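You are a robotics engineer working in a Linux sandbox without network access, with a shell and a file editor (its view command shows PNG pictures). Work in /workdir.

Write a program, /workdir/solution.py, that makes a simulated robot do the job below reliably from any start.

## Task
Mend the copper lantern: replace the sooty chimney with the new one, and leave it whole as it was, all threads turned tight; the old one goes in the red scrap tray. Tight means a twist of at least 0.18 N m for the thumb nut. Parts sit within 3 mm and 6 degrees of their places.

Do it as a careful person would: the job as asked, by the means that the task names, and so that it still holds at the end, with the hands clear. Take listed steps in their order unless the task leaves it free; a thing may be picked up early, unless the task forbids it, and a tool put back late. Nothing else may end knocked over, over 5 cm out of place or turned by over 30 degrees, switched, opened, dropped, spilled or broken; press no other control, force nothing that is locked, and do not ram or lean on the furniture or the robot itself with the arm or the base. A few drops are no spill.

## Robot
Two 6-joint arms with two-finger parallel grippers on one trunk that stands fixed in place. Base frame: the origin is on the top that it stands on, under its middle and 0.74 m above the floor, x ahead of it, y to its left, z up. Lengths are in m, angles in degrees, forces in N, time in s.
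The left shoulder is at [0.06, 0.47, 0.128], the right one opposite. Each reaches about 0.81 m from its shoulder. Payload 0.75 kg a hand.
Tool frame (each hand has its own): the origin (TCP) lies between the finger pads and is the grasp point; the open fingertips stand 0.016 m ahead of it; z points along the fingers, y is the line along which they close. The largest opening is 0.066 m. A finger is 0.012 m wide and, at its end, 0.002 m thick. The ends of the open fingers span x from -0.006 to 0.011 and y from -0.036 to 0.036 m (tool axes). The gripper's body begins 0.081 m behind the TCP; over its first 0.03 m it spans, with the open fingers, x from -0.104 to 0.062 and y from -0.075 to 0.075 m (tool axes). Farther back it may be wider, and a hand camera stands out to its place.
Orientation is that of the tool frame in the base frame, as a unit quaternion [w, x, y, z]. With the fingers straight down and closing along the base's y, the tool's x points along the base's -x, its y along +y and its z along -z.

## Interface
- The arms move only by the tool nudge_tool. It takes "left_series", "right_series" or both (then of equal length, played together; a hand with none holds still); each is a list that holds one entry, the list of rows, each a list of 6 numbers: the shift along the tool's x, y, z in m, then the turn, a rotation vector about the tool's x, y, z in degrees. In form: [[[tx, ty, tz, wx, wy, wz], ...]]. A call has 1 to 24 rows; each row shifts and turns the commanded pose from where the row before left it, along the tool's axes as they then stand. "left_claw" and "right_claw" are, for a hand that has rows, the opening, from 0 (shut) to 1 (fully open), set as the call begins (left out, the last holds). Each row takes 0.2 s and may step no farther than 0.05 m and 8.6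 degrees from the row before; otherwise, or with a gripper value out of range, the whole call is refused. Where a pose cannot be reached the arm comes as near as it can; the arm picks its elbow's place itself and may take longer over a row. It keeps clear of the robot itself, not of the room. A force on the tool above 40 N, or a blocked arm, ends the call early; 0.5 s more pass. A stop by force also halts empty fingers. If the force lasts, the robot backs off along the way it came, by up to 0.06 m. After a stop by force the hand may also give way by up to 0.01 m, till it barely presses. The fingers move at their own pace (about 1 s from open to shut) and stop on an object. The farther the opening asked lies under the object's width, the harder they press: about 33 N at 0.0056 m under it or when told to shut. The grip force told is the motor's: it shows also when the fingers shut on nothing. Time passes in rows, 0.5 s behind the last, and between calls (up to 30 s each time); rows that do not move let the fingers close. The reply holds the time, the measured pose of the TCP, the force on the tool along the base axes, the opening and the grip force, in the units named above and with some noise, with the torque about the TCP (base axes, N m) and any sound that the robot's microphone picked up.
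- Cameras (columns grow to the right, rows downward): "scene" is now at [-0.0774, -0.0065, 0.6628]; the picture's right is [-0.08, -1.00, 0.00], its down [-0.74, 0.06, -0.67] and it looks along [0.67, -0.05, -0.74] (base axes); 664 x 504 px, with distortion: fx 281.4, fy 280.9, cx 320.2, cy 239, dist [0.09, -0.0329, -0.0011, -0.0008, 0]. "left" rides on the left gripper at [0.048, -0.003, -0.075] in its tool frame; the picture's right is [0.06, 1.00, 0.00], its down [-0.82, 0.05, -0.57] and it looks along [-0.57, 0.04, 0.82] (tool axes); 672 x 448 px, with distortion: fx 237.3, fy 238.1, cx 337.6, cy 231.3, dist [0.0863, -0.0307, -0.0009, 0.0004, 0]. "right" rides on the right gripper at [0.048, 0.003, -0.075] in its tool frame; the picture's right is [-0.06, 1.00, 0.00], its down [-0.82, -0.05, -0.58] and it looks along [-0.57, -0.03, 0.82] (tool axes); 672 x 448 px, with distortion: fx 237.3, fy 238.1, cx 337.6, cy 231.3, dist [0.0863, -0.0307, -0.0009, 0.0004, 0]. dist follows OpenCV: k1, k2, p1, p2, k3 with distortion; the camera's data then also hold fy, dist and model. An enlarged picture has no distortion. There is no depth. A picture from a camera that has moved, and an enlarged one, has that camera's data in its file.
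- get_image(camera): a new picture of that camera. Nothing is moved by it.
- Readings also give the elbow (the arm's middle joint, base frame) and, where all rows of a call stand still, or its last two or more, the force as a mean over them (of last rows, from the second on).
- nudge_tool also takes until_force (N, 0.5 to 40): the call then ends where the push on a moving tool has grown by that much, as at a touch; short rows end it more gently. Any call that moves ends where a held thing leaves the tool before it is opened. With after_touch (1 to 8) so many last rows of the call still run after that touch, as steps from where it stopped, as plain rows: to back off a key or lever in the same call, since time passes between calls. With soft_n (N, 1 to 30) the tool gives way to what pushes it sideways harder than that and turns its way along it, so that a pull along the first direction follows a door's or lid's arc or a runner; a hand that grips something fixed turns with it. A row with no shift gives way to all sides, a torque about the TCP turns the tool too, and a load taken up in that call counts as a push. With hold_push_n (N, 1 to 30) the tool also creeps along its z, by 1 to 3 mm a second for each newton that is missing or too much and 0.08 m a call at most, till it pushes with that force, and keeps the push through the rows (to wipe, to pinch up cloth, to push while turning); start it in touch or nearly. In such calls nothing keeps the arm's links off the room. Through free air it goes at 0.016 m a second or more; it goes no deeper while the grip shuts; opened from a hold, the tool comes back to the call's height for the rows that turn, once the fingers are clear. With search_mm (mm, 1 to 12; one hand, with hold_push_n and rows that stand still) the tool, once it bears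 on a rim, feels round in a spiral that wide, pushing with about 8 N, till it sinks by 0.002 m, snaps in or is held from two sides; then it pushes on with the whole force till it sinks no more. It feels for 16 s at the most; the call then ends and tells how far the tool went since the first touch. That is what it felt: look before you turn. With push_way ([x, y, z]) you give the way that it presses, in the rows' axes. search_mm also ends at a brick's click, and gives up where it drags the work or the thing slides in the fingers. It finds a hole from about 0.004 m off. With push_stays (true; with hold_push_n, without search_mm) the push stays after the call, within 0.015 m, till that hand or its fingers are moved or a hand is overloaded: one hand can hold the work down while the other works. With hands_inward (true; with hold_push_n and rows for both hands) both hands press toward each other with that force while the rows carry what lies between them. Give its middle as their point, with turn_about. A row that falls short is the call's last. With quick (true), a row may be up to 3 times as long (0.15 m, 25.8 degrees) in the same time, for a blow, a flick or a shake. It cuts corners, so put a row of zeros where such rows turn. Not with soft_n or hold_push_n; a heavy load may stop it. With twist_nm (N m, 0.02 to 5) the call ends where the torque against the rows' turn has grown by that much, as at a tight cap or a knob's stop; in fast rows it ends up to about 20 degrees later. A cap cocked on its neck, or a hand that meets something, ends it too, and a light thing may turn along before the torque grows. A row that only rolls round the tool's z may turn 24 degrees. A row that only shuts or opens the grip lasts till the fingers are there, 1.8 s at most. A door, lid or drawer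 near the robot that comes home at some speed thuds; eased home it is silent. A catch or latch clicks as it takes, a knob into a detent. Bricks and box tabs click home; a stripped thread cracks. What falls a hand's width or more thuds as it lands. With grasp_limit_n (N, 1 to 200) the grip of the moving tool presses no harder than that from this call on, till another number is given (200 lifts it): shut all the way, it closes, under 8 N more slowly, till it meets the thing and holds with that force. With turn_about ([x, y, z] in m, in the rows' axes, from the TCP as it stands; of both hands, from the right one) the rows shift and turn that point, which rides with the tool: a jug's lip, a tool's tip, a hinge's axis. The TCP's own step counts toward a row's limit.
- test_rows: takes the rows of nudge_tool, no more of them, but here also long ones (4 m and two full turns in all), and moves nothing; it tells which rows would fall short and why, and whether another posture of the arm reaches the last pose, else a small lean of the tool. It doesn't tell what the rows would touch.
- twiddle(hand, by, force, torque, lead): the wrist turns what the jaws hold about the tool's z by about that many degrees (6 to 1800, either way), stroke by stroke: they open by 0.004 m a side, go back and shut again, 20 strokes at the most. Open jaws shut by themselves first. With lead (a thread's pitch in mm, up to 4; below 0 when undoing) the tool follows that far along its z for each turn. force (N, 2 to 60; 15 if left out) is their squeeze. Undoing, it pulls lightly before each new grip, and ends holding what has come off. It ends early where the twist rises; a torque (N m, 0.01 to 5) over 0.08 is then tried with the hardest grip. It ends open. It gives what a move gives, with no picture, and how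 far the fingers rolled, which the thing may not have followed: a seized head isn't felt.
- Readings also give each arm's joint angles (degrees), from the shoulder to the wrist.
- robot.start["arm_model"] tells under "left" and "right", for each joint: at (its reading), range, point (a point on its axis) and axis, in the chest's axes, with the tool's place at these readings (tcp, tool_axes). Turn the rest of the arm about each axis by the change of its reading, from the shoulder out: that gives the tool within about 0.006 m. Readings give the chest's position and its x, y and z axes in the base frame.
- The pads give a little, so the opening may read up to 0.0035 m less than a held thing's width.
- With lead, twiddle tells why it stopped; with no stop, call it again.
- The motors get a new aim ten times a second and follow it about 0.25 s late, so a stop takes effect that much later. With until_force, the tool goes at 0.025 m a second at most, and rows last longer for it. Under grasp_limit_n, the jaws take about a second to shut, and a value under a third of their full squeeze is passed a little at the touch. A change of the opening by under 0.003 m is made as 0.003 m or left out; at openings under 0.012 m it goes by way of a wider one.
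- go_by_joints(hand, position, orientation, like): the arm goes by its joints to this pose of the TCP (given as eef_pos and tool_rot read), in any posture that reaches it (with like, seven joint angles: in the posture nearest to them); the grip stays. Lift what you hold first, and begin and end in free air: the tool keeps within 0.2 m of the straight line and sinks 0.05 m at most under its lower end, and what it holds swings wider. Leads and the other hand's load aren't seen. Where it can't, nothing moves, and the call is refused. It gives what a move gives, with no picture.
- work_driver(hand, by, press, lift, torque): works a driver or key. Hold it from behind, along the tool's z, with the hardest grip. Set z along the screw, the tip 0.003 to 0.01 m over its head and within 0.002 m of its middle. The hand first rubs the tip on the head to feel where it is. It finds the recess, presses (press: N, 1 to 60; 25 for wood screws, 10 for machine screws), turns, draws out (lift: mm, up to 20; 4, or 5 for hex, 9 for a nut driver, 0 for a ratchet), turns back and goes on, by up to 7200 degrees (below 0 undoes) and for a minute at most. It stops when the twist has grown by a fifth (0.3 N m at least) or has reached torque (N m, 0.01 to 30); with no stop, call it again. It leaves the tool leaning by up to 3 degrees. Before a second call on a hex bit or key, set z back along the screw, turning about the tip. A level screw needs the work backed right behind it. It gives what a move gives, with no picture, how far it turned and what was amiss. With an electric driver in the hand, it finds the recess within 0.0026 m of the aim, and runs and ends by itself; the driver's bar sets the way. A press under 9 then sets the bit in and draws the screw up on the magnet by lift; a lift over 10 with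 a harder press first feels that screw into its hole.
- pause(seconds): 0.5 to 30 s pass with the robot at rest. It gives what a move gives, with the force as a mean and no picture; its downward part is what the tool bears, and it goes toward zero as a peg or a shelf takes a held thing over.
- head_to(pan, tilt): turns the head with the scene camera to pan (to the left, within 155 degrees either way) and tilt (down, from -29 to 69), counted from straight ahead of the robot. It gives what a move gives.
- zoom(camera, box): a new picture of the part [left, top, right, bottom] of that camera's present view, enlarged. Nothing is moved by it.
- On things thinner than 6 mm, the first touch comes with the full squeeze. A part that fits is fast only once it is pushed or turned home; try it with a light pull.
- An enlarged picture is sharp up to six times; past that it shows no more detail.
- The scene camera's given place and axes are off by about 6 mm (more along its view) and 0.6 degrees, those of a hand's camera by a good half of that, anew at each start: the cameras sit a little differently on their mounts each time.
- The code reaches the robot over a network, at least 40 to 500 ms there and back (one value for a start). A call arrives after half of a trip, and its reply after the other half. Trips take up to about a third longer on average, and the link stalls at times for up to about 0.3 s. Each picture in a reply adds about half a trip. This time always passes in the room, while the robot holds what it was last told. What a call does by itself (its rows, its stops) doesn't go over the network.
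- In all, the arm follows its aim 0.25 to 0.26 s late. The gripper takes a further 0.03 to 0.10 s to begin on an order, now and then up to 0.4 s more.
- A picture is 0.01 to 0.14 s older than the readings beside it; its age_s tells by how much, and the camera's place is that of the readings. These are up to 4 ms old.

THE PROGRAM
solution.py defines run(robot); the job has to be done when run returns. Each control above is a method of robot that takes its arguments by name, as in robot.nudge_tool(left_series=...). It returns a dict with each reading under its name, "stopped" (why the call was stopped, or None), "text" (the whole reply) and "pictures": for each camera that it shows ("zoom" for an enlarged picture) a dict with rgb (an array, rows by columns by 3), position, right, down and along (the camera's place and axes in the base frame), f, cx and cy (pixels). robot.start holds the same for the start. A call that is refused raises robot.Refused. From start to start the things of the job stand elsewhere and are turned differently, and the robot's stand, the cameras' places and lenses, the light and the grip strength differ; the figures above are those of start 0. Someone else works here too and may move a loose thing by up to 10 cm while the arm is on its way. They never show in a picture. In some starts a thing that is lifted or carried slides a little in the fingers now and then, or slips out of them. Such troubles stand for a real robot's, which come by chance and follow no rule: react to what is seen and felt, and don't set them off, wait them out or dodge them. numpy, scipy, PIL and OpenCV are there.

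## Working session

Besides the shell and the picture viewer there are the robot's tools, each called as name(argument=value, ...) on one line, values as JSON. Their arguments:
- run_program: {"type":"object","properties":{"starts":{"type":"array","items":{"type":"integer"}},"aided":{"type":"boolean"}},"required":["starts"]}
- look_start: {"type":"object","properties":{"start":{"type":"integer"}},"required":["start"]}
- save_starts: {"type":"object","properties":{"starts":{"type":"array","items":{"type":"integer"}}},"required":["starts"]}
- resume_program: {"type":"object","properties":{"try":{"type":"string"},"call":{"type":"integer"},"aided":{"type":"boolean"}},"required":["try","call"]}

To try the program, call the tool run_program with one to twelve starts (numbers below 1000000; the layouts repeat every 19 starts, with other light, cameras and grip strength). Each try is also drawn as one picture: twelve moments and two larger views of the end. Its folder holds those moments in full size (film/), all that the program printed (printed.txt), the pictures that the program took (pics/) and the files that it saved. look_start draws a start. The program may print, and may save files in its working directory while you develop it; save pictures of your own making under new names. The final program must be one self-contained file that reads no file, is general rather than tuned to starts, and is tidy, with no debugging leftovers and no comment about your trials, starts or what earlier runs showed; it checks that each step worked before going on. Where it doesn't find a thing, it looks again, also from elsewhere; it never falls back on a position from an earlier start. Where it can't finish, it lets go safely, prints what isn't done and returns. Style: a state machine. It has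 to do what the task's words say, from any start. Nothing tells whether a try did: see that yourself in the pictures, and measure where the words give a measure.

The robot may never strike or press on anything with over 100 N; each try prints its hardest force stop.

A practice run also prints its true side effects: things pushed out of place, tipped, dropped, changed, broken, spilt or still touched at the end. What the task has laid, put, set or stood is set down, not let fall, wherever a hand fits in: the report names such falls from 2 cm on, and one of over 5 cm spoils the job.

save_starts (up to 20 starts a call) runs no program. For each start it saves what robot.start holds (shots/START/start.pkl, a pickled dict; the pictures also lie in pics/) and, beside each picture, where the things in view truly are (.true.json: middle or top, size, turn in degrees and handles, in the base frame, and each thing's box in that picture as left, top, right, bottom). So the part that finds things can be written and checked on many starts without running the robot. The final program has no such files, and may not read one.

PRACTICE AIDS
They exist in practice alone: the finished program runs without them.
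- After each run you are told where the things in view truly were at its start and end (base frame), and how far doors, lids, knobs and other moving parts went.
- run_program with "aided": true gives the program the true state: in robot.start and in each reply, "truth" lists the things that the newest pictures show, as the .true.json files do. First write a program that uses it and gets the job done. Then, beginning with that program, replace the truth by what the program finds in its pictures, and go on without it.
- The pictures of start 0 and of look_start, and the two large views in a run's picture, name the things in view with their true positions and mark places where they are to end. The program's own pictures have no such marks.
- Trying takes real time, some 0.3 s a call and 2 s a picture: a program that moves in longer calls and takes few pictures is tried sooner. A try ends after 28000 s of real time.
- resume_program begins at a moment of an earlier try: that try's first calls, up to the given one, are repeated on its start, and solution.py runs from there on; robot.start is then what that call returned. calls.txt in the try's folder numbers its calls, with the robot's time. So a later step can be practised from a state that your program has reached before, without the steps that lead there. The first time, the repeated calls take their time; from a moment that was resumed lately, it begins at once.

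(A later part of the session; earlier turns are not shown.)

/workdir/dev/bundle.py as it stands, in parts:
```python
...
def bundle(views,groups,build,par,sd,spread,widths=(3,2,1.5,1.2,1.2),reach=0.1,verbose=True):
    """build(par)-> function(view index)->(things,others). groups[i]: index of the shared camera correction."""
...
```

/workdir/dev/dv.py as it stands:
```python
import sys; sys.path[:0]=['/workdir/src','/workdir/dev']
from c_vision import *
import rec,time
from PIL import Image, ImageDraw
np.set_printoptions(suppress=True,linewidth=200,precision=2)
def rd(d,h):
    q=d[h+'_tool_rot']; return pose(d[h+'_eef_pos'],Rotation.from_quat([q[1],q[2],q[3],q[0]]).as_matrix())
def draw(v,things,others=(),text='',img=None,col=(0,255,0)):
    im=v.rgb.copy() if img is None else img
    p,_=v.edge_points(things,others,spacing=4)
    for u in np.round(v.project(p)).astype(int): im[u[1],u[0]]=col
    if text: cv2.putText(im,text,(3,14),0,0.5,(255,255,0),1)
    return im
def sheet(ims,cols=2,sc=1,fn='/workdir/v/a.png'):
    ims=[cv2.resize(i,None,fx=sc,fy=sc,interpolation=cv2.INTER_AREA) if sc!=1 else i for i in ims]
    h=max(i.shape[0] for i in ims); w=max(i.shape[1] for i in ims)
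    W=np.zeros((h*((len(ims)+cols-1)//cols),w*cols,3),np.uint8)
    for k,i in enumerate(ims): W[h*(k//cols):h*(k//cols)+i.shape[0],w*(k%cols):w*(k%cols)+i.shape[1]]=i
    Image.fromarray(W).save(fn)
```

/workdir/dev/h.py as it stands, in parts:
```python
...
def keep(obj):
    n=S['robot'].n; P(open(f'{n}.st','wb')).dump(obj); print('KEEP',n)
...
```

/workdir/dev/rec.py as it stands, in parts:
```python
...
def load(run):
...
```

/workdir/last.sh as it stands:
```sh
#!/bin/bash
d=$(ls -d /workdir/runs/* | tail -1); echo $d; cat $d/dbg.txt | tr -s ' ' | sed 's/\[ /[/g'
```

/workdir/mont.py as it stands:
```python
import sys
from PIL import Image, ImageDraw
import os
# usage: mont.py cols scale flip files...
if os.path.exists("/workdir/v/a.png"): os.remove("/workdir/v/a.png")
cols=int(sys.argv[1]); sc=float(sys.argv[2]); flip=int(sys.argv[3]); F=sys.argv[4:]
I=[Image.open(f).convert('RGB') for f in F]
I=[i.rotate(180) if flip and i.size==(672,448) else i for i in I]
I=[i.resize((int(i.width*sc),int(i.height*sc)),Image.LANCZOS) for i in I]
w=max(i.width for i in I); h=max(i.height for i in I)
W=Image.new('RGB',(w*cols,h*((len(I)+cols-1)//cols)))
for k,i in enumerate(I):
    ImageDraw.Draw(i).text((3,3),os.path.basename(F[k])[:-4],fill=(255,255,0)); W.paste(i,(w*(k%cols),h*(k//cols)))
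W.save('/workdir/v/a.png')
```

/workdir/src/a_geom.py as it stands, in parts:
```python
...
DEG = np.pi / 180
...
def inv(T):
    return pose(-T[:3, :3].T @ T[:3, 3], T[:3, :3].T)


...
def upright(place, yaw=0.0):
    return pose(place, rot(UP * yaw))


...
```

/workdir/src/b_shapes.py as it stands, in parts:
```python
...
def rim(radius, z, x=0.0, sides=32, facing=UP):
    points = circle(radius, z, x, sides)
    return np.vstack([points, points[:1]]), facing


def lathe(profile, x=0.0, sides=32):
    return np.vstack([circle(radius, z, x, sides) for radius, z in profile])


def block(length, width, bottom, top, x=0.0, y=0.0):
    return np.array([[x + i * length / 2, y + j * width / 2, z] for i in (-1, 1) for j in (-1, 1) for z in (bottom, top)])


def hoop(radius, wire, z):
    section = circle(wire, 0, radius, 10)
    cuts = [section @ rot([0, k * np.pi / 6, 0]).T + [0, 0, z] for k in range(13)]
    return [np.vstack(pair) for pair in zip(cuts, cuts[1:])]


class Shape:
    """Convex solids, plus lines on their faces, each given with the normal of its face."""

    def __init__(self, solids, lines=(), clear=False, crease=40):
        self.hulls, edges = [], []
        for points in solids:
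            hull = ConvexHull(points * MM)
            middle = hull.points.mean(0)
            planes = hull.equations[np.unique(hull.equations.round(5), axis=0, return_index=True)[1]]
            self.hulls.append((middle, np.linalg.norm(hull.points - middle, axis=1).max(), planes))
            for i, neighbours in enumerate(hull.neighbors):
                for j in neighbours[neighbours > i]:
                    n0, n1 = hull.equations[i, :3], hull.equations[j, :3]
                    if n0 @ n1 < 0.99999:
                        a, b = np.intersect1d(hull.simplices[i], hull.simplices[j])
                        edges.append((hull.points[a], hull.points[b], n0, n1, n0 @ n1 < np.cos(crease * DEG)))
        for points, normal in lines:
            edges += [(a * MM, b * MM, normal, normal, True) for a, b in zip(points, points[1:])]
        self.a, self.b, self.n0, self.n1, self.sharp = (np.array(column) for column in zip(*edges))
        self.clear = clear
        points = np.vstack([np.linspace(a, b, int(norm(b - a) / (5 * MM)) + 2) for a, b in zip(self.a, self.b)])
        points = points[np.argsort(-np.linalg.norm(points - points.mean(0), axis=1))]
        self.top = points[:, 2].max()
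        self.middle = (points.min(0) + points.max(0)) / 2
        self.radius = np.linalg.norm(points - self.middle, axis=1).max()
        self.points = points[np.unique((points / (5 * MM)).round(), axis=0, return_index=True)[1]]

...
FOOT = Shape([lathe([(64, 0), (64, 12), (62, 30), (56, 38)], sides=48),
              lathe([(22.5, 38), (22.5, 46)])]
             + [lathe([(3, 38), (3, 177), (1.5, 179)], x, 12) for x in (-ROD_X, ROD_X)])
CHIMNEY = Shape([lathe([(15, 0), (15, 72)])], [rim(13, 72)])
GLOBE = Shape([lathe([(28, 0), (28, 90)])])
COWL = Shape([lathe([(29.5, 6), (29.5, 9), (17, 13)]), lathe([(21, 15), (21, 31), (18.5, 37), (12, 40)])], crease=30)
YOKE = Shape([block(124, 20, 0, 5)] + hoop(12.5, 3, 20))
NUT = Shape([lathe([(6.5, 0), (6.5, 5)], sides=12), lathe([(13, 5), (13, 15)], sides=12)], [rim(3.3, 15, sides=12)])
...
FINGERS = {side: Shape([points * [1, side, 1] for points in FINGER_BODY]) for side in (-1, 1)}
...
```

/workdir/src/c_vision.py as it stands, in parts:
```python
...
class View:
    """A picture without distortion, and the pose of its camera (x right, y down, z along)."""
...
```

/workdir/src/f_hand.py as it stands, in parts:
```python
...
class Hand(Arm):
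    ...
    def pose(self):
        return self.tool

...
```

View /workdir/v/a.png

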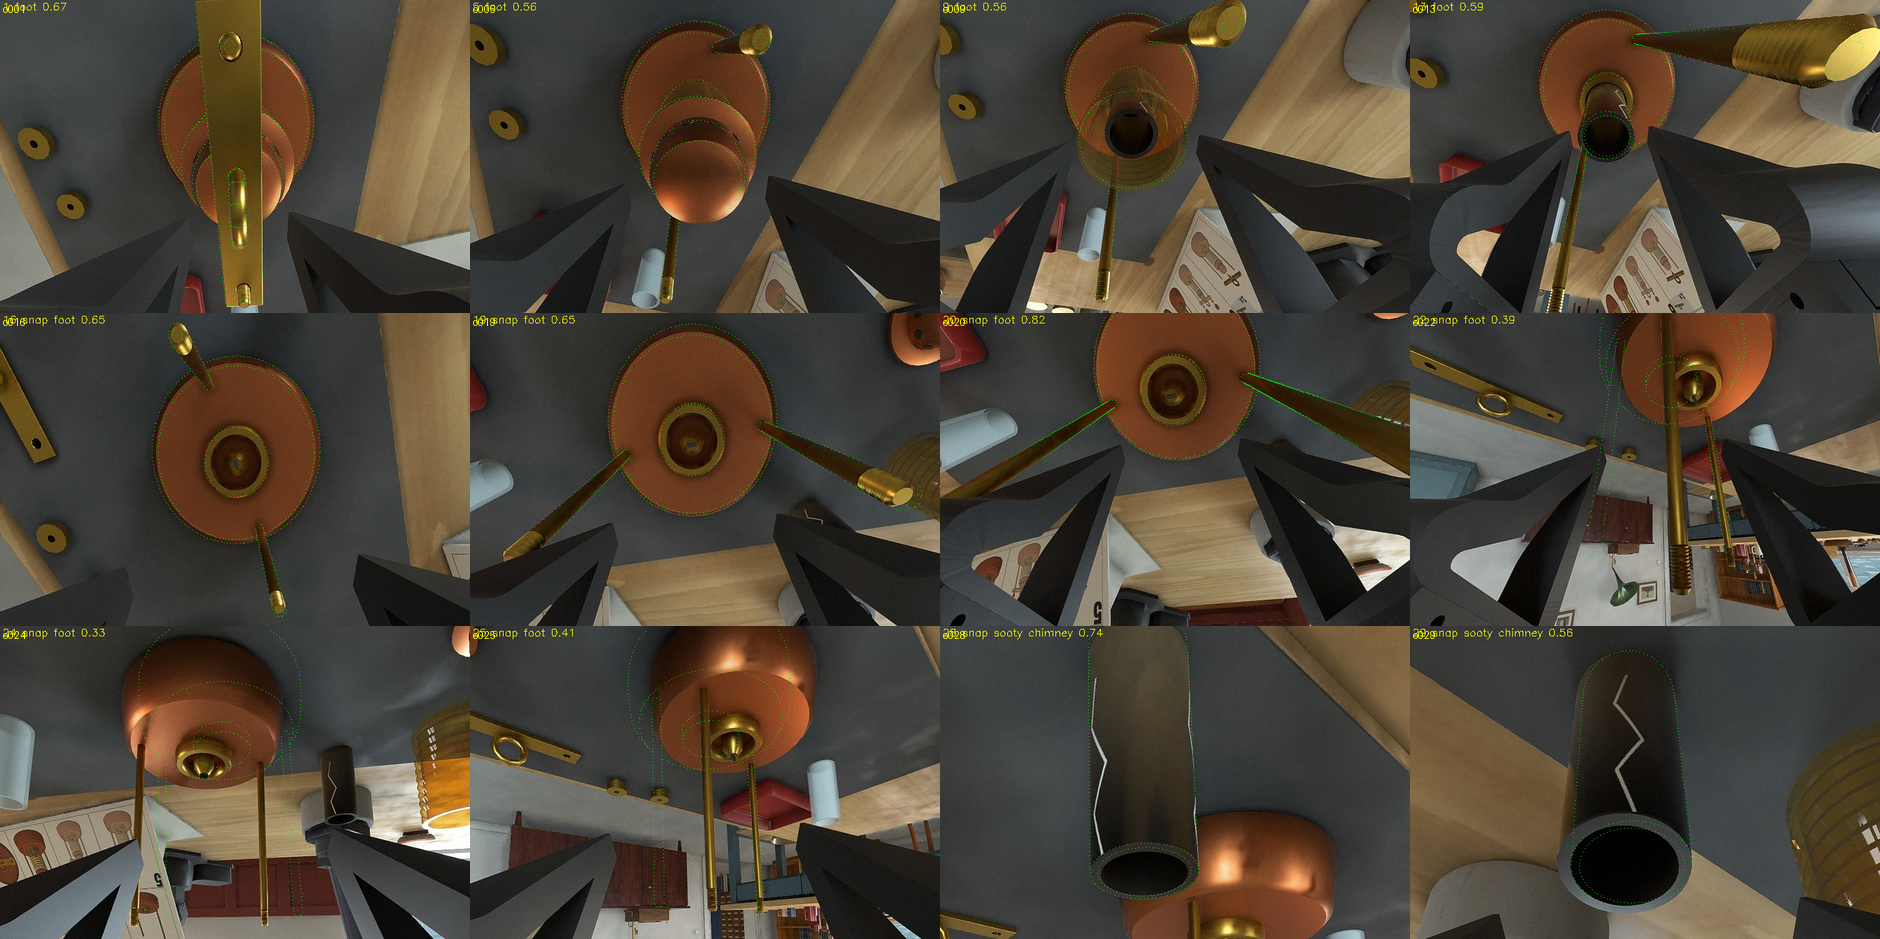

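```bash
cd /workdir && ./last.sh | sed -n '/fit 19/,/fit 22/p' | cut -c1-150;  ./last.sh | sed -n '/PICK yoke/,/KEEP 241/p' | cut -c1-130 | grep -v look; python3 mont.py 4 0.7 0 runs/017_start6/o0{21,30,32,34,35,37,39,40,42,02,10,14}.jpg
```

```text
 fit 19 583 0.65 [-0.8 -0.4 4.6 0.6 0.1 0.7]
 #351 493.3 r travel/sweep 4 [234. -45.4 124.8] lag [0.6 -0. -0.3 -1.1 0.4 1.3] F [-1.8 -1.8 8.3] Tz -0.18 w 65.3
 travel 0.0 s 0.025 [0.8 -11.5]
 fit 20 874 0.82 [5.2 2.4 8.9 -1.7 3.6 0.4]
 #353 498.6 r travel/sweep 22 [268.3 -68. 121.1] lag [1.4 1.4 0.4 -0.8 -0.1 0.2] F [-0.8 5.1 -0.2] Tz 0.27 w 65.9
 travel 0.0 s 0.025 [-12.4 -3.7]
 fit 21 543 0.27 [1.5 0.5 -14.1 -0.2 -1.1 0.6]
 #355 501.8 r travel/sweep 7 [209.8 -58.8 250.8] lag [0.2 1.5 1.1 -1. -0.3 0.6] F [0.2 0.2 -3.5] Tz 0.09 w 65.9
 #356 503.8 r travel/sweep 7 [266.7 -104.7 275.2] lag [0.3 1.8 -0.2 -0.9 0.7 0.9] F [3. 6.3 2.9] Tz 0.03 w 65.9
 #357 505.7 r travel/sweep 7 [222.3 -65.3 141.2] lag [-0.3 0.7 -0. -0.9 0.5 0.9] F [0.4 0.3 2.1] Tz 0.07 w 65.9
 travel 1.1 s 0.025 [-3.1 -3.7]
 fit 22 417 0.39 [4.8 5.8 -10.1 0.6 -0.1 0.2]
PICK yoke [0, 0]
 #199 315.7 r travel/sweep 10 [356.5 -104. 311.1] lag [-0. 1.8 -0.2 -1.1 0.6 0.1] F [1.8 0.2 -3.8] Tz 0.1 w 32.6
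 #200 317.5 r travel/sweep 6 [248.7 -59.8 243.3] lag [-0. 1. -0.2 -1.1 0.1 0.3] F [2.4 3.5 1.9] Tz 0.06 w 32.6
 #201 318.7 r travel/sweep 3 [248.5 -63.7 243.3] lag [0.7 1.6 -0.3 -1.2 0.4 1. ] F [4.5 8.3 2.6] Tz -0.03 w 32.6
 travel 2.0 s 0.025 [17.1 17.1]
 fit 0 706 0.69 [1.3 -1.9 -0. -0.3 1.5 -0.1]
 #203 320.4 r settle/glide 4 [252.4 -62.1 227.6] lag [0.9 0.6 -1. -1.6 0.6 1.7] F [-0.1 1.4 3.1] Tz -0.08 w 32.6
 #204 321.3 r pick/settle 2 [251.9 -62.9 225.3] lag [0.9 2. -0.8 -1.5 0.4 1.5] F [3.2 7.5 1.3] Tz -0.11 w 32.6
 fit 1 700 0.67 [0.2 0.7 -0. -0. -0.1 -0.1]
 #206 323.1 r settle/glide 5 [253.2 -64.3 189.7] lag [0.5 0.4 -0.3 -1.1 0.1 1.1] F [0.5 2.2 1.4] Tz -0.05 w 32.6
 #207 324.1 r pick/settle 2 [252.4 -61.9 188.2] lag [-0.1 0.1 0. -1.1 0.4 0.5] F [-2.5 -7. 1.9] Tz 0.12 w 32.6
 #208 325.1 r pick/settle 2 [252.4 -62. 188.3] lag [0.7 1.2 -0.7 -1.4 0.2 1.2] F [2.2 8. 4.4] Tz -0.07 w 32.6
 #209 326.0 r pick/settle 2 [252.4 -62.1 188.3] lag [0.7 1.4 -0.9 -1.4 0.3 1.2] F [2.6 7.3 4.1] Tz -0.09 w 32.6
 #210 327.0 r pick/settle 2 [252.4 -62.3 188.3] lag [0.8 1.5 -1. -1.5 0.3 0.7] F [2. 6.4 2.7] Tz 0.06 w 32.8
 #211 327.9 r shut/relax 2 [252.6 -62.4 190.3] lag [0.3 0.4 -0.3 -1.2 -0. 1. ] F [0.2 -1.7 4. ] Tz -0.03 w 19.5
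 #212 328.9 r pick/creep 2 [252.4 -62.7 190.5] lag [0.3 1.6 0.4 -1.2 0. 1. ] F [2. 2.4 -1.9] Tz -0.01 w 19.4
 #213 329.9 r pick/creep 2 [252.5 -62.8 191.2] lag [0.3 1.6 0.5 -1.2 -0.1 1. ] F [0. -0.3 -5.5] Tz 0.03 w 19.4
 #214 330.8 r pick/creep 2 [252.4 -62.9 192.5] lag [0.3 1.6 0.6 -1.2 -0.1 1. ] F [0.6 0.3 -4.7] Tz 0.05 w 19.4
 #215 331.8 r pick/creep 2 [252.5 -62.8 194.1] lag [0.3 1.6 0.5 -1.2 -0.1 1. ] F [0.4 -0.2 -5. ] Tz 0.0 w 19.4
 #216 332.7 r pick/creep 2 [252.3 -63. 194.6] lag [0.3 1.6 0.8 -1.2 -0.2 0.8] F [-0.2 1.2 -5.7] Tz 0.16 w 19.4
 #217 333.7 r pick/creep 2 [252.3 -63.1 196.1] lag [0.3 1.6 0.8 -1.2 -0.2 1.4] F [1.3 0.3 -4.5] Tz -0.07 w 19.4
 #218 334.6 r pick/creep 2 [252.2 -62.9 199. ] lag [0.3 1.6 0.5 -1.2 0.1 1.4] F [2.7 1.3 -4.7] Tz -0.03 w 19.4
 #219 335.6 r pick/creep 2 [252.3 -63.1 200. ] lag [0.3 1.5 0.7 -1.2 -0.1 1.4] F [0.9 0.8 -5.5] Tz -0.07 w 19.4
 #220 336.6 r pick/creep 2 [252.3 -63. 202.3] lag [0.3 1.6 0.5 -1.2 0. 1.4] F [-0.3 0.2 -5.6] Tz -0.04 w 19.4
 #221 337.5 r pick/creep 2 [252.3 -62.9 205.3] lag [0.3 1.5 0.3 -1.2 0.3 1.4] F [-1.5 -2.8 -4.5] Tz -0.03 w 19.4
 #222 338.5 r pick/creep 2 [252.1 -63.1 207.1] lag [0.3 1.5 0.3 -1.2 0.4 1.5] F [-1.7 -2.6 -4.1] Tz -0.05 w 19.4
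 #223 339.6 r settle/glide 3 [254.3 -62.5 211.2] lag [0.6 0.5 0.7 -1. -0. 1.2] F [-3.8 -7.2 -4.5] Tz -0.05 w 19.4
 #224 340.8 r settle/glide 3 [251.3 -61.2 214.5] lag [0.1 2.1 0.4 -1.2 0.3 1. ] F [0.8 0.3 -4.2] Tz 0.08 w 19.4
 #225 341.8 r pick/settle 2 [249.7 -63.3 216. ] lag [0.9 1.7 -0.2 -1.4 0.2 1.7] F [1. 5.7 -0.7] Tz -0.06 w 19.4
pick yoke -> None
 fit 2 316 0.83 [0.1 0.1 -0.2 1. -1.7 -0.1]
 fit 2 238 0.6 [-0.6 -0.2 0. -0. -0. 0.7]
PLACE yoke [0]
 #227 345.0 r travel/sweep 4 [226. -108.6 227.6] lag [0.3 1.3 0.3 -1. -0.3 1.1] F [3.2 7. 1.3] Tz 0.12 w 19.4
 #228 347.2 r travel/sweep 8 [273.7 -247.1 124.5] lag [0.7 0.9 0.2 -1.1 -0.3 1.6] F [3.2 4.8 -1.5] Tz -0.08 w 19.4
 #229 348.8 r travel/sweep 5 [275. -247.5 40.4] lag [0.5 -0. -0.1 -1.4 0.1 1.9] F [0. 1.3 1.8] Tz -0.05 w 19.4
 travel 1.7 s 0.025 [7.1 18. ]
 #230 349.7 r place/creep 2 [272.8 -246.5 37.5] lag [-0.1 -0.2 0.2 -1.5 -0.3 2. ] F [1.4 -0.1 0.1] Tz -0.03 w 19.4
 #231 350.7 r place/creep 2 [273. -246.3 35.3] lag [0.5 -0.2 0.1 -1.3 -0. 1.8] F [-1. 0.6 1.1] Tz 0.0 w 19.4
 #232 351.6 r place/creep 2 [274.2 -245.5 33.8] lag [0.5 -0.4 0.1 -1.3 -0.3 1.5] F [-0.1 1.5 0. ] Tz 0.08 w 19.4
 #233 352.6 r place/creep 2 [272.8 -246.3 31.2] lag [-0.1 -0.2 0. -1.3 0.1 2.1] F [0.3 -1.1 1.4] Tz -0.04 w 19.4
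 #234 353.6 r place/creep 2 [273.3 -245.9 29.1] lag [-0.1 -0.3 -0. -1. 0.1 1.8] F [-0.1 -0.2 3.1] Tz -0.09 w 19.5
 #235 354.5 r place/creep 2 [273.4 -246.2 28.2] lag [-0.2 -0.5 -0. -1.4 0.2 1.4] F [1. -0.5 10.1] Tz 0.02 w 19.4
 #236 355.5 r place/creep 2 [273.4 -246.2 28.1] lag [-0.2 -0.7 -0.1 -1.4 0.4 1.9] F [0. -2.7 13.4] Tz 0.04 w 19.4
 #237 356.4 r place/creep 2 [273.4 -246.2 28. ] lag [-0.1 -1. 0. -1.5 0.4 2. ] F [-1.6 -3.9 17.6] Tz 0.02 w 19.4
 #238 357.4 r place/relax 2 [273.4 -246.3 28.4] lag [0.2 0.4 0.5 -1.2 0.1 1.6] F [-1. -0.7 2.2] Tz -0.04 w 19.4
 #239 358.4 r place/relax 2 [273.1 -244.3 28.9] lag [0.5 0.4 0.4 -1.2 -0.3 1.6] F [-0.3 1.1 -1.1] Tz 0.05 w 33.4
 #240 360.3 r place/glide 7 [276.2 -244. 80.9] lag [0.3 0.8 0.8 -1. -0.3 1.2] F [-0.4 -0.8 -2.4] Tz 0.07 w 33.4
place yoke -> -0.00038852169564597416
 fit 3 300 0.82 [0.6 -0.1 0. -0. -0. -0.4]
KEEP 241
```

View /workdir/v/a.png

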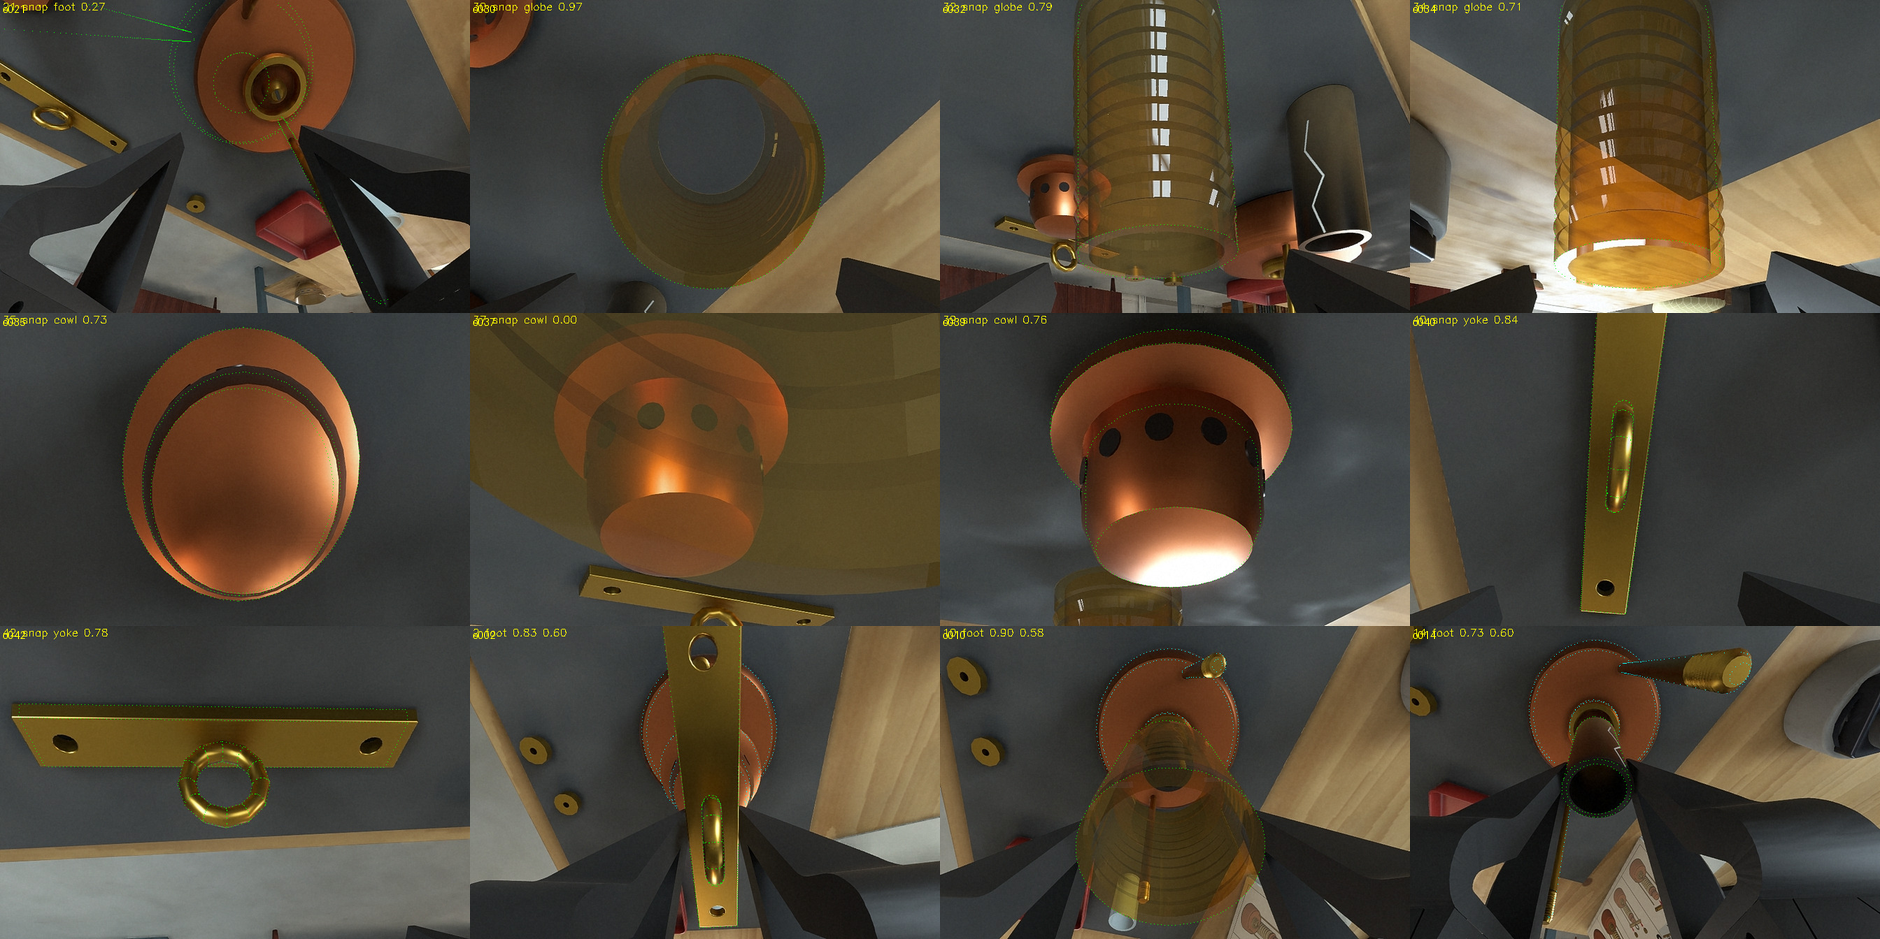

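```bash
cd /workdir && cat >> dev/dv.py <<'E'
import pickle,glob
def views(run):
    run=glob.glob(f'/workdir/runs/{run}*')[0]; f=open(run+'/views.pkl','rb'); V={}
    while True:
        try: d=pickle.load(f)
        except Exception: return V
        V[d['k']]=d
def mk(d,i=-1,moved=True):
    F=d['fits'][i]; P=inv(F['M'])@F['pose'] if moved else F['pose']
    return View(dict(rgb=cv2.imdecode(d['png'],1),f=d['f'],cx=d['centre'][0],cy=d['centre'][1],position=P[:3,3],right=P[:3,0],down=P[:3,1],along=P[:3,2]))
E
cat > t.py <<'E'
import sys; sys.path[:0]=['/workdir/dev']
from dv import *
V=views('017'); ims=[]
for k,b in ((24,(130,0,480,260)),(25,(260,0,600,260)),(22,(300,260,520,430)),(32,(160,180,500,440)),(13,(380,0,672,200)),(19,(220,90,420,260))):
    im=mk(V[k]).rgb[b[1]:b[3],b[0]:b[2]][::-1,::-1]; s=640/im.shape[1]; ims.append((255*(cv2.resize(im,None,fx=s,fy=s,interpolation=cv2.INTER_CUBIC)/255.)**.7).astype(np.uint8)[:520])
sheet(ims,3)
E
python3 t.py
```

```text
(no output)
```

View /workdir/v/a.png

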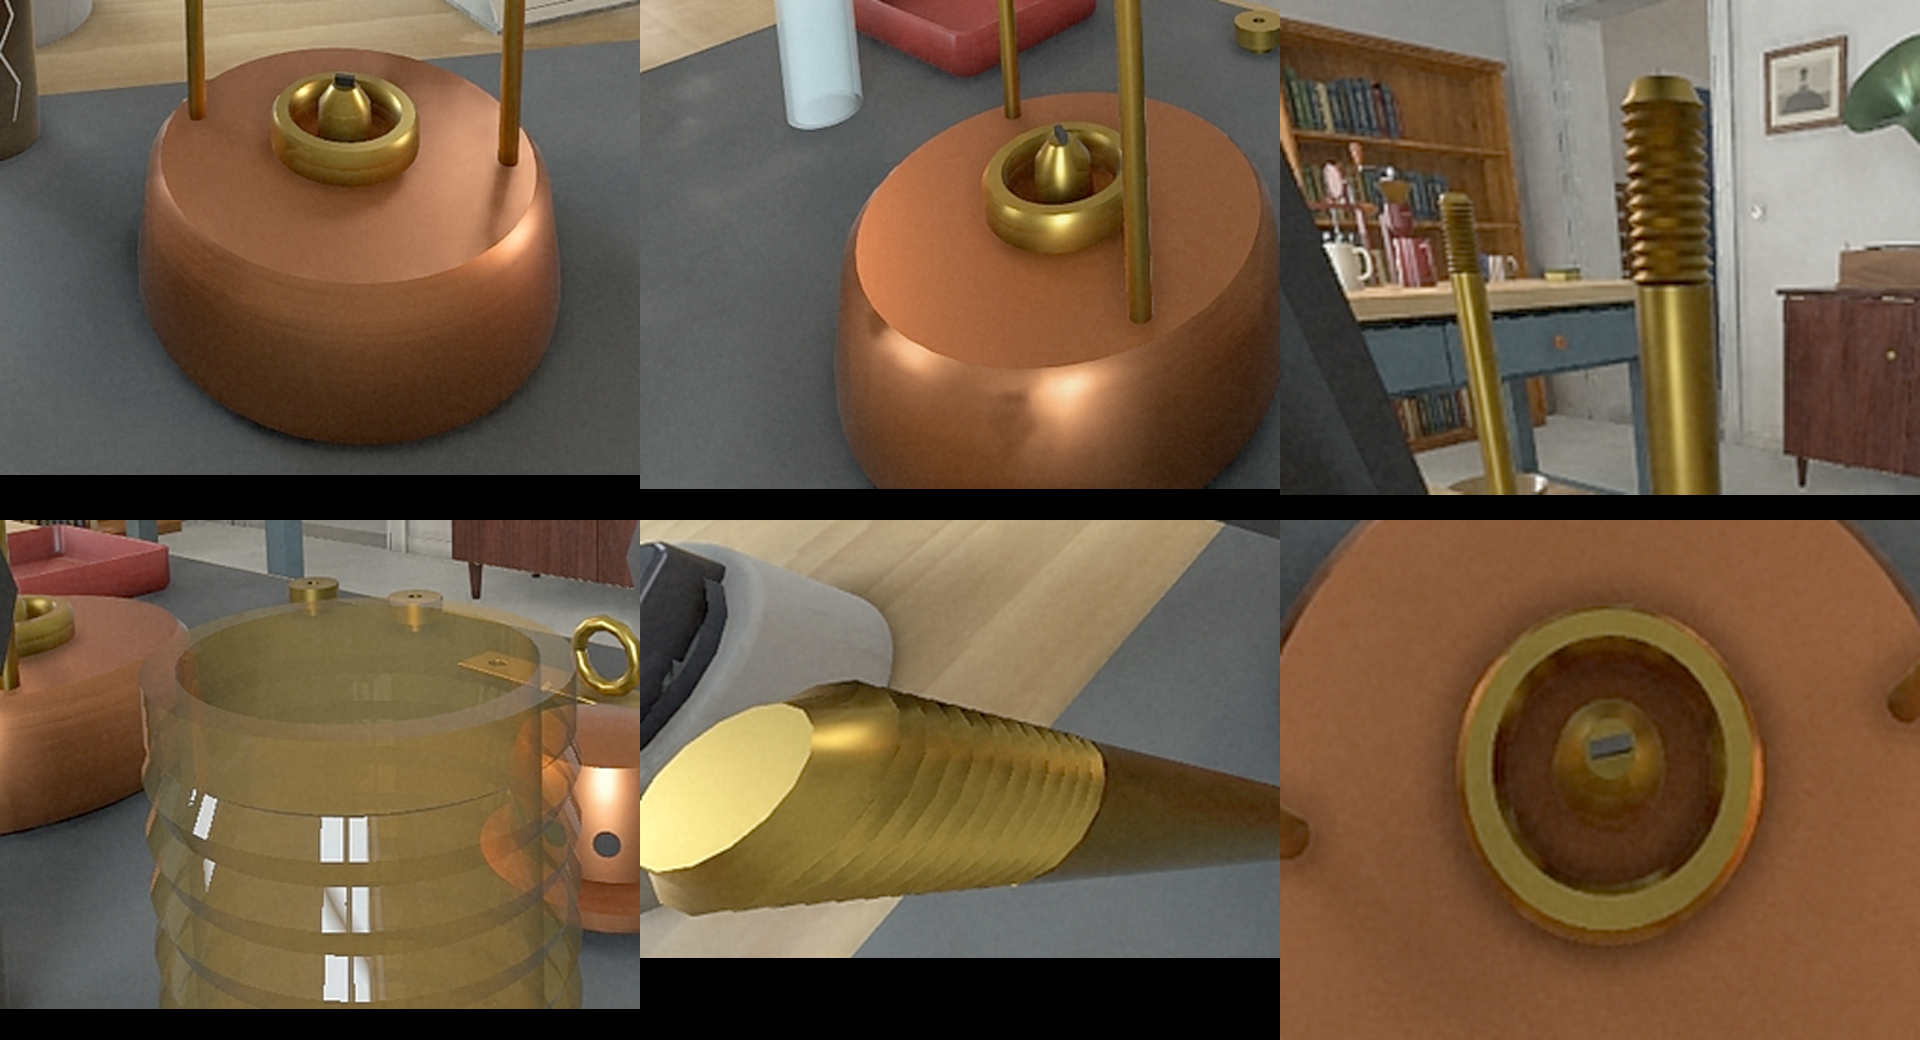

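```bash
cd /workdir && cat > dev/fit_foot.py <<'E'
import sys; sys.path[:0]=['/workdir/dev']
from bundle import *
V=views('017')
def shape(p):
    return Shape([lathe([(p['r0'],0),(p['r1'],p['z1']),(p['r2'],p['z2']),(p['r3'],38)],sides=48),
        lathe([(p['g1'],38),(p['g1'],p['gz']-1),(p['g2'],p['gz'])])]+[lathe([(p['rr'],38),(p['rr'],p['rz']),(p['rt'],p['top'])],x,16) for x in(-50,50)],
        [rim(p['g3'],p['gz'])],crease=42)
par=dict(r0=64,r1=66,z1=10,r2=62,z2=30,r3=57,g1=22.5,g2=21.7,g3=17.3,gz=48,rr=3,rz=177.7,rt=2,top=179)
S=shape(par); vs=[]
for k in (16,17,18,19,20,22,23,24,25):
    v=mk(V[k],moved=k<21); T=V[k]['fits'][-1]['things'][0][1] if k<21 else upright([.252,-.040,.01],19*DEG)
    v.pose=inv(T)@v.pose
    fing=[(eval(n),v.pose@inv(V[k]['fits'][-1]['pose'])@U) for n,U in V[k]['fits'][-1]['others'] if 'FING' in n]; v.fing=[(s,inv(v.pose)@U) for s,U in fing]
    for _ in range(3):
        M,sh=v.fit([(S,np.eye(4))],[(s,v.pose@U) for s,U in v.fing],pose([0,0,.04]),[.01]*3+[2*DEG]*2+[6*DEG],.02); v.pose=inv(M)@v.pose
    print(k,round(sh,2))
    if sh>.5: vs.append(v)
def build(p):
    S=shape(p); return lambda i:([(S,np.eye(4))],[(s,vs[i].pose@U) for s,U in vs[i].fing])
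sd=dict(r0=2,r1=2,z1=4,r2=2,z2=3,r3=2,g1=1,g2=1,g3=1,gz=2,rr=.2,rz=.5,rt=.3)
bundle(vs,list(range(len(vs))),build,par,sd,[.005]*3+[2*DEG]*3,widths=(4,3,2,1.5,1.2,1.2))
sheet([draw(v,*build(par)(i)) for i,v in enumerate(vs)][-6:],3)
E
python3 dev/fit_foot.py
```

```text
16 0.81
17 0.77
18 0.76
19 0.77
20 0.87
22 0.81
23 0.79
24 0.83
25 0.84
share 0.896 r0=64.94(0.18) r1=65.70(0.19) z1=6.46(1.55) r2=62.47(0.14) z2=29.98(0.54) r3=57.95(0.06) g1=22.29(0.06) g2=22.08(0.06) g3=17.67(0.07) gz=47.80(0.16) rr=2.78(0.02) rz=177.60(0.28) rt=2.12(0.07)
```

View /workdir/v/a.png

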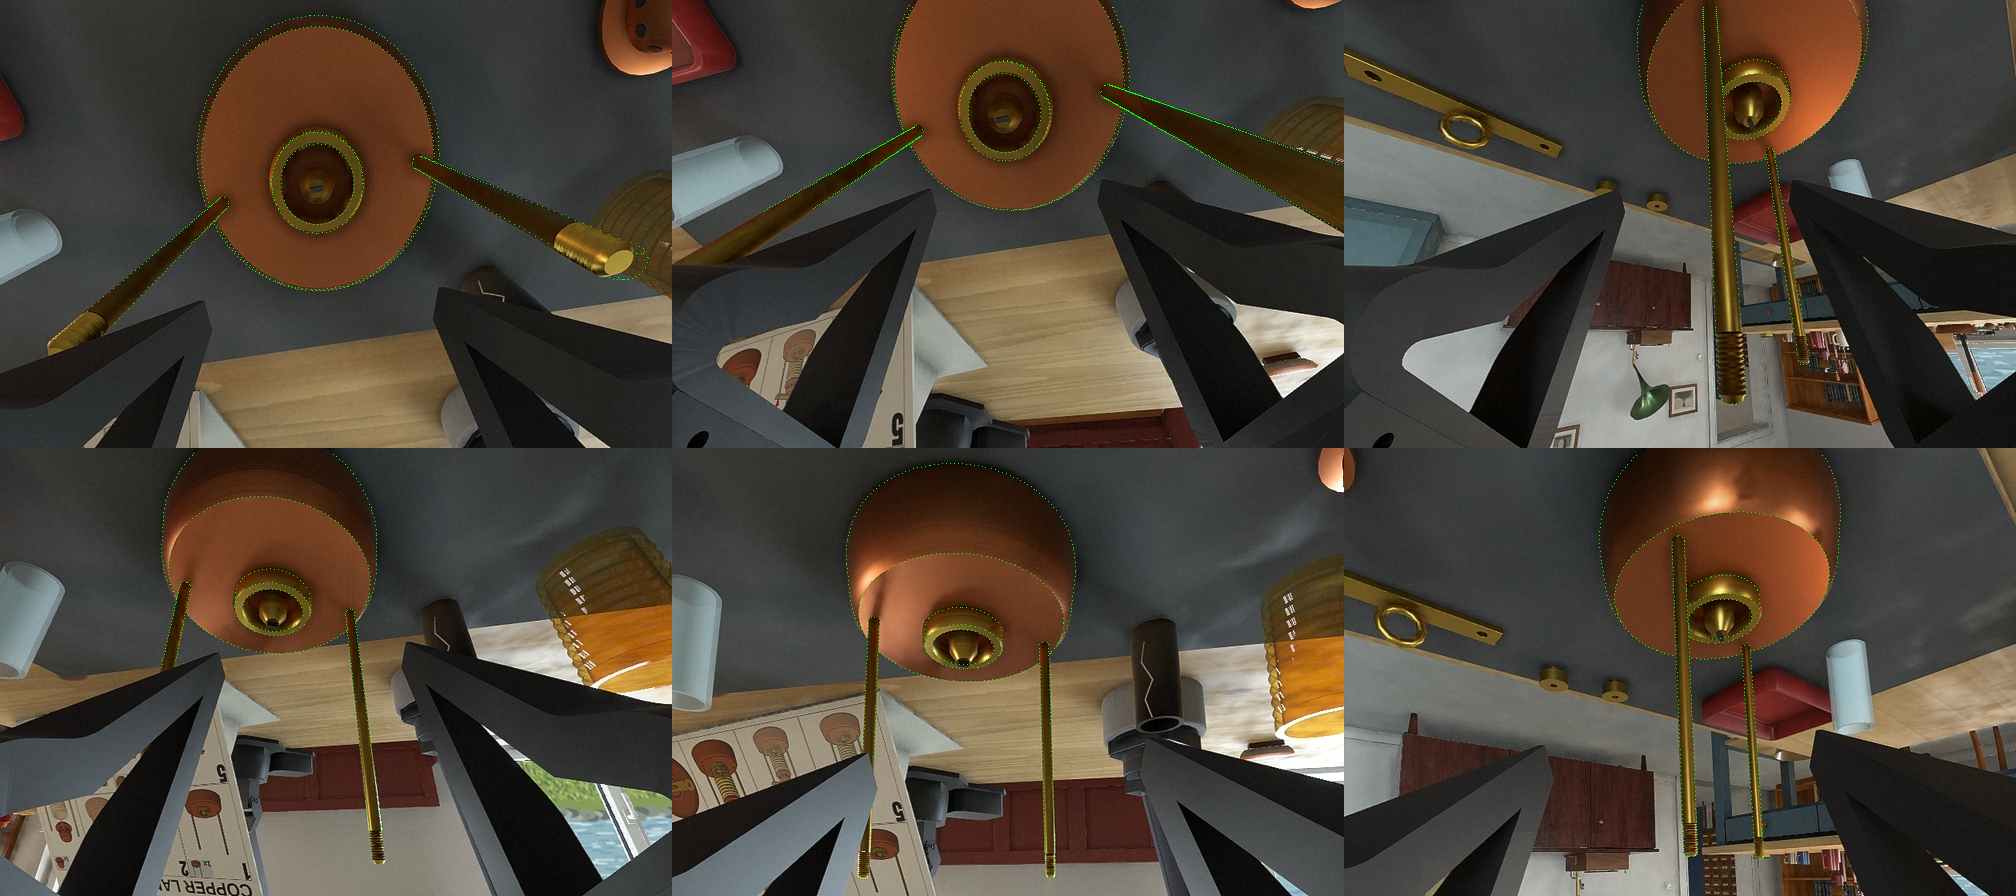

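```bash
cd /workdir && cat > dev/fit_all.py <<'E'
import sys; sys.path[:0]=['/workdir/dev']
from bundle import *
import functools
def foot(p): return Shape([lathe([(p['r0'],0),(66,p['z1']),(p['r2'],p['z2']),(p['r3'],38)],sides=48),
        lathe([(p['g1'],38),(p['g1'],p['gz'])])]+[lathe([(p['rr'],38),(p['ru'],p['top']-1.2),(p['rt'],p['top'])],x,16) for x in(-50,50)],
        [rim(p['g3'],p['gz'])],crease=45)
def cowl(p): return Shape([lathe([(p['cb'],6),(p['cb'],p['cz1']),(p['cw'],p['cz2'])],sides=40),lathe([(p['cw'],p['cz2']),(p['cw2'],p['cz3']),(p['ct'],p['cz4']),(3,40.01)],sides=40)],crease=40)
def yoke(p):
    b=p['yb']; return Shape([np.vstack([block(p['yl'],p['yw'],b,5-b),block(p['yl']-2*b,p['yw']-2*b,0,5)])],[rim(p['yh'],5,x,20) for x in(-50,50)],crease=60,masks=hoop(12.5,3.3,20))
def nut(p): return Shape([lathe([(6.5,0),(6.5,5)],sides=12),lathe([(p['nr'],p['nz']),(p['nr'],15)],sides=12)],[rim(p['nh'],15,sides=12)])
def globe(p): return Shape([lathe([(p['gr'],0),(p['gr'],90)])],[rim(p['gi'],90)])
def chim(p): return Shape([lathe([(p['hr0'],0),(p['hr'],72)])],[rim(p['hi'],72)])
MK=dict(FOOT=(foot,'r0 z1 r2 z2 r3 g1 gz rr ru top rt g3'),COWL=(cowl,'cb cz1 cw cz2 cw2 cz3 ct cz4'),YOKE=(yoke,'yb yl yw yh'),NUT=(nut,'nr nz nh'),GLOBE=(globe,'gr gi'),CHIMNEY=(chim,'hr0 hr hi'))
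@functools.lru_cache(200)
def made(n,vals): return MK[n][0](dict(zip(MK[n][1].split(),vals)))
def shapes(p): return {n:made(n,tuple(p[k] for k in MK[n][1].split())) for n in MK}|{f'FINGERS[{k}]':FINGERS[k] for k in(-1,1)}
par=dict(r0=65,z1=6,r2=62.5,z2=30,r3=58,g1=22.2,g3=17.6,gz=48,rr=2.8,ru=2.9,rt=2.1,top=177.5,cb=29.5,cz1=9,cw=21.3,cz2=11.5,cw2=21,cz3=31,ct=18,cz4=38,yb=.5,yl=124,yw=20,yh=3.8,nr=13,nz=5,nh=3.3,gr=28,gi=24,hr0=15,hr=15,hi=12.3)
sd=dict(r0=1,z1=2,r2=1,z2=2,r3=1,g1=1,g3=1,gz=1,rr=.2,ru=.2,rt=.3,top=2,cb=.1,cz1=1,cw=1,cz2=1,cw2=1,cz3=2,ct=1,cz4=1,yb=.3,yl=.2,yw=.05,yh=.5,nr=.05,nz=.3,nh=.3,gr=.5,gi=1,hr0=.1,hr=.1,hi=.5)
S=shapes(par); vs=[]
for run,ks in (('014',[2,3,22,26,27]),('016',[2,3,21,22,25,26,44,45]),('017',[0,1,3,4,5,7,8,9,11,12,13,15,16,17,18,19,22,23,24,25,26,27,28,29,30,31,32,33,35,36,38,39,40,41,42,43,44])):
  V=views(run)
  for k in ks:
    F=V[k]['fits'][-1]; moved=not(run=='017' and 21<k<26); v=mk(V[k],moved=moved); v.k=(run,k)
    v.th=F['things'] if moved else [('FOOT',upright([.252,-.040,.01],19*DEG))]
    v.ot=[(n,U) for n,U in v.th if n=='NUT' and abs(U[2,3]-.177)>1e-4]+[(n,U) for n,U in F['others'] if n=='NUT' and U[2,3]>.1]
    v.th=[(n,U) for n,U in v.th if n!='NUT' or abs(U[2,3]-.177)<=1e-4]
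    v.fing=[(n,inv(F['pose'])@U) for n,U in F['others'] if 'FING' in n]
    vs.append(v)
def build(p):
    S=shapes(p); return lambda i:([(S[n],U) for n,U in vs[i].th],[(S[n],U) for n,U in vs[i].ot]+[(S[n],vs[i].pose@U) for n,U in vs[i].fing])
def refit(search):
    b=build(par); keep=[]
    for i,v in enumerate(vs):
        for _ in range(2):
            M,sh=v.fit(*b(i),pose(v.th[-1][1][:3,3]),[.006]*3+[2*DEG]*2+[4*DEG],search); v.pose=inv(M)@v.pose
        keep.append(sh)
    print(*[f'{v.k[1]}:{s:.2f}' for v,s in zip(vs,keep)]); return keep
sh=refit(.02); vs=[v for v,s in zip(vs,sh) if s>.55]
bundle(vs,list(range(len(vs))),build,par,sd,[.005]*3+[2*DEG]*3,widths=(5,3,2,1.5,1.2))
refit(0)
pickle.dump([draw(v,*build(par)(i),text=str(v.k)) for i,v in enumerate(vs)],open('/tmp/ims.pkl','wb'))
sheet([draw(v,*build(par)(i),text=str(v.k)) for i,v in enumerate(vs) if v.k in [('014',3)]+[('017',k) for k in (1,5,19,39,42)]],3)
E
python3 - <<'E'
s=open('/workdir/src/b_shapes.py').read()
s=s.replace('''    """Convex solids, plus lines on their faces, each given with the normal of its face."""

    def __init__(self, solids, lines=(), clear=False, crease=40):
        self.hulls, edges = [], []
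        for points in solids:
''','''    """Convex solids, lines on their faces (each with its face's normal), and masks: solids without useful edges."""

    def __init__(self, solids, lines=(), masks=(), clear=False, crease=40):
        self.hulls, edges = [], []
        for k, points in enumerate([*solids, *masks]):
''')
s=s.replace("edges.append((hull.points[a], hull.points[b], n0, n1, n0 @ n1 < np.cos(crease * DEG)))","shown = k < len(solids)\n                        edges.append((hull.points[a], hull.points[b], n0 * shown, n1 * shown, n0 @ n1 < np.cos(crease * DEG)))")
open('/workdir/src/b_shapes.py','w').write(s)
E
time python3 dev/fit_all.py
```

```text
2:0.75 3:0.78 22:0.83 26:0.80 27:0.80 2:0.79 3:0.83 21:0.87 22:0.88 25:0.80 26:0.84 44:0.79 45:0.77 0:0.84 1:0.83 3:0.95 4:0.73 5:0.70 7:0.67 8:0.83 9:0.81 11:0.65 12:0.83 13:0.76 15:0.71 16:0.92 17:0.90 18:0.91 19:0.89 22:0.90 23:0.88 24:0.89 25:0.93 26:0.81 27:0.75 28:0.87 29:0.58 30:0.71 31:0.64 32:0.84 33:0.67 35:0.65 36:0.66 38:0.68 39:0.70 40:0.98 41:0.96 42:0.97 43:0.96 44:0.96
share 0.867 r0=65.05(0.17) z1=3.58(0.54) r2=62.73(0.11) z2=29.71(0.44) r3=58.27(0.03) g1=22.28(0.06) g3=17.72(0.07) gz=47.77(0.16) rr=2.62(0.04) ru=2.86(0.02) rt=2.22(0.02) top=178.05(0.13) cb=29.57(0.02) cz1=9.01(0.06) cw=21.90(0.03) cz2=11.78(0.09) cw2=22.03(0.03) cz3=29.26(0.17) ct=19.06(0.02) cz4=37.02(0.07) yb=0.44(0.06) yl=123.87(0.11) yw=19.85(0.03) yh=3.57(0.04) nr=12.99(0.03) nz=4.93(0.12) nh=3.16(0.07) gr=28.51(0.04) gi=23.97(0.04) hr0=15.11(0.06) hr=15.33(0.05) hi=12.35(0.05)
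2:0.86 3:0.89 22:0.88 26:0.84 27:0.82 2:0.89 3:0.91 21:0.91 22:0.93 25:0.85 26:0.85 44:0.89 45:0.91 0:0.88 1:0.89 3:0.97 4:0.82 5:0.82 7:0.94 8:0.87 9:0.85 11:0.89 12:0.84 13:0.79 15:0.92 16:0.92 17:0.90 18:0.89 19:0.89 22:0.91 23:0.90 24:0.90 25:0.93 26:0.94 27:0.84 28:0.89 29:0.62 30:0.93 31:0.73 32:0.90 33:0.74 35:0.96 36:0.92 38:0.93 39:0.93 40:0.99 41:0.98 42:0.97 43:0.97 44:0.97
real	1m32.127s
user	2m16.475s
sys	0m2.041s
```

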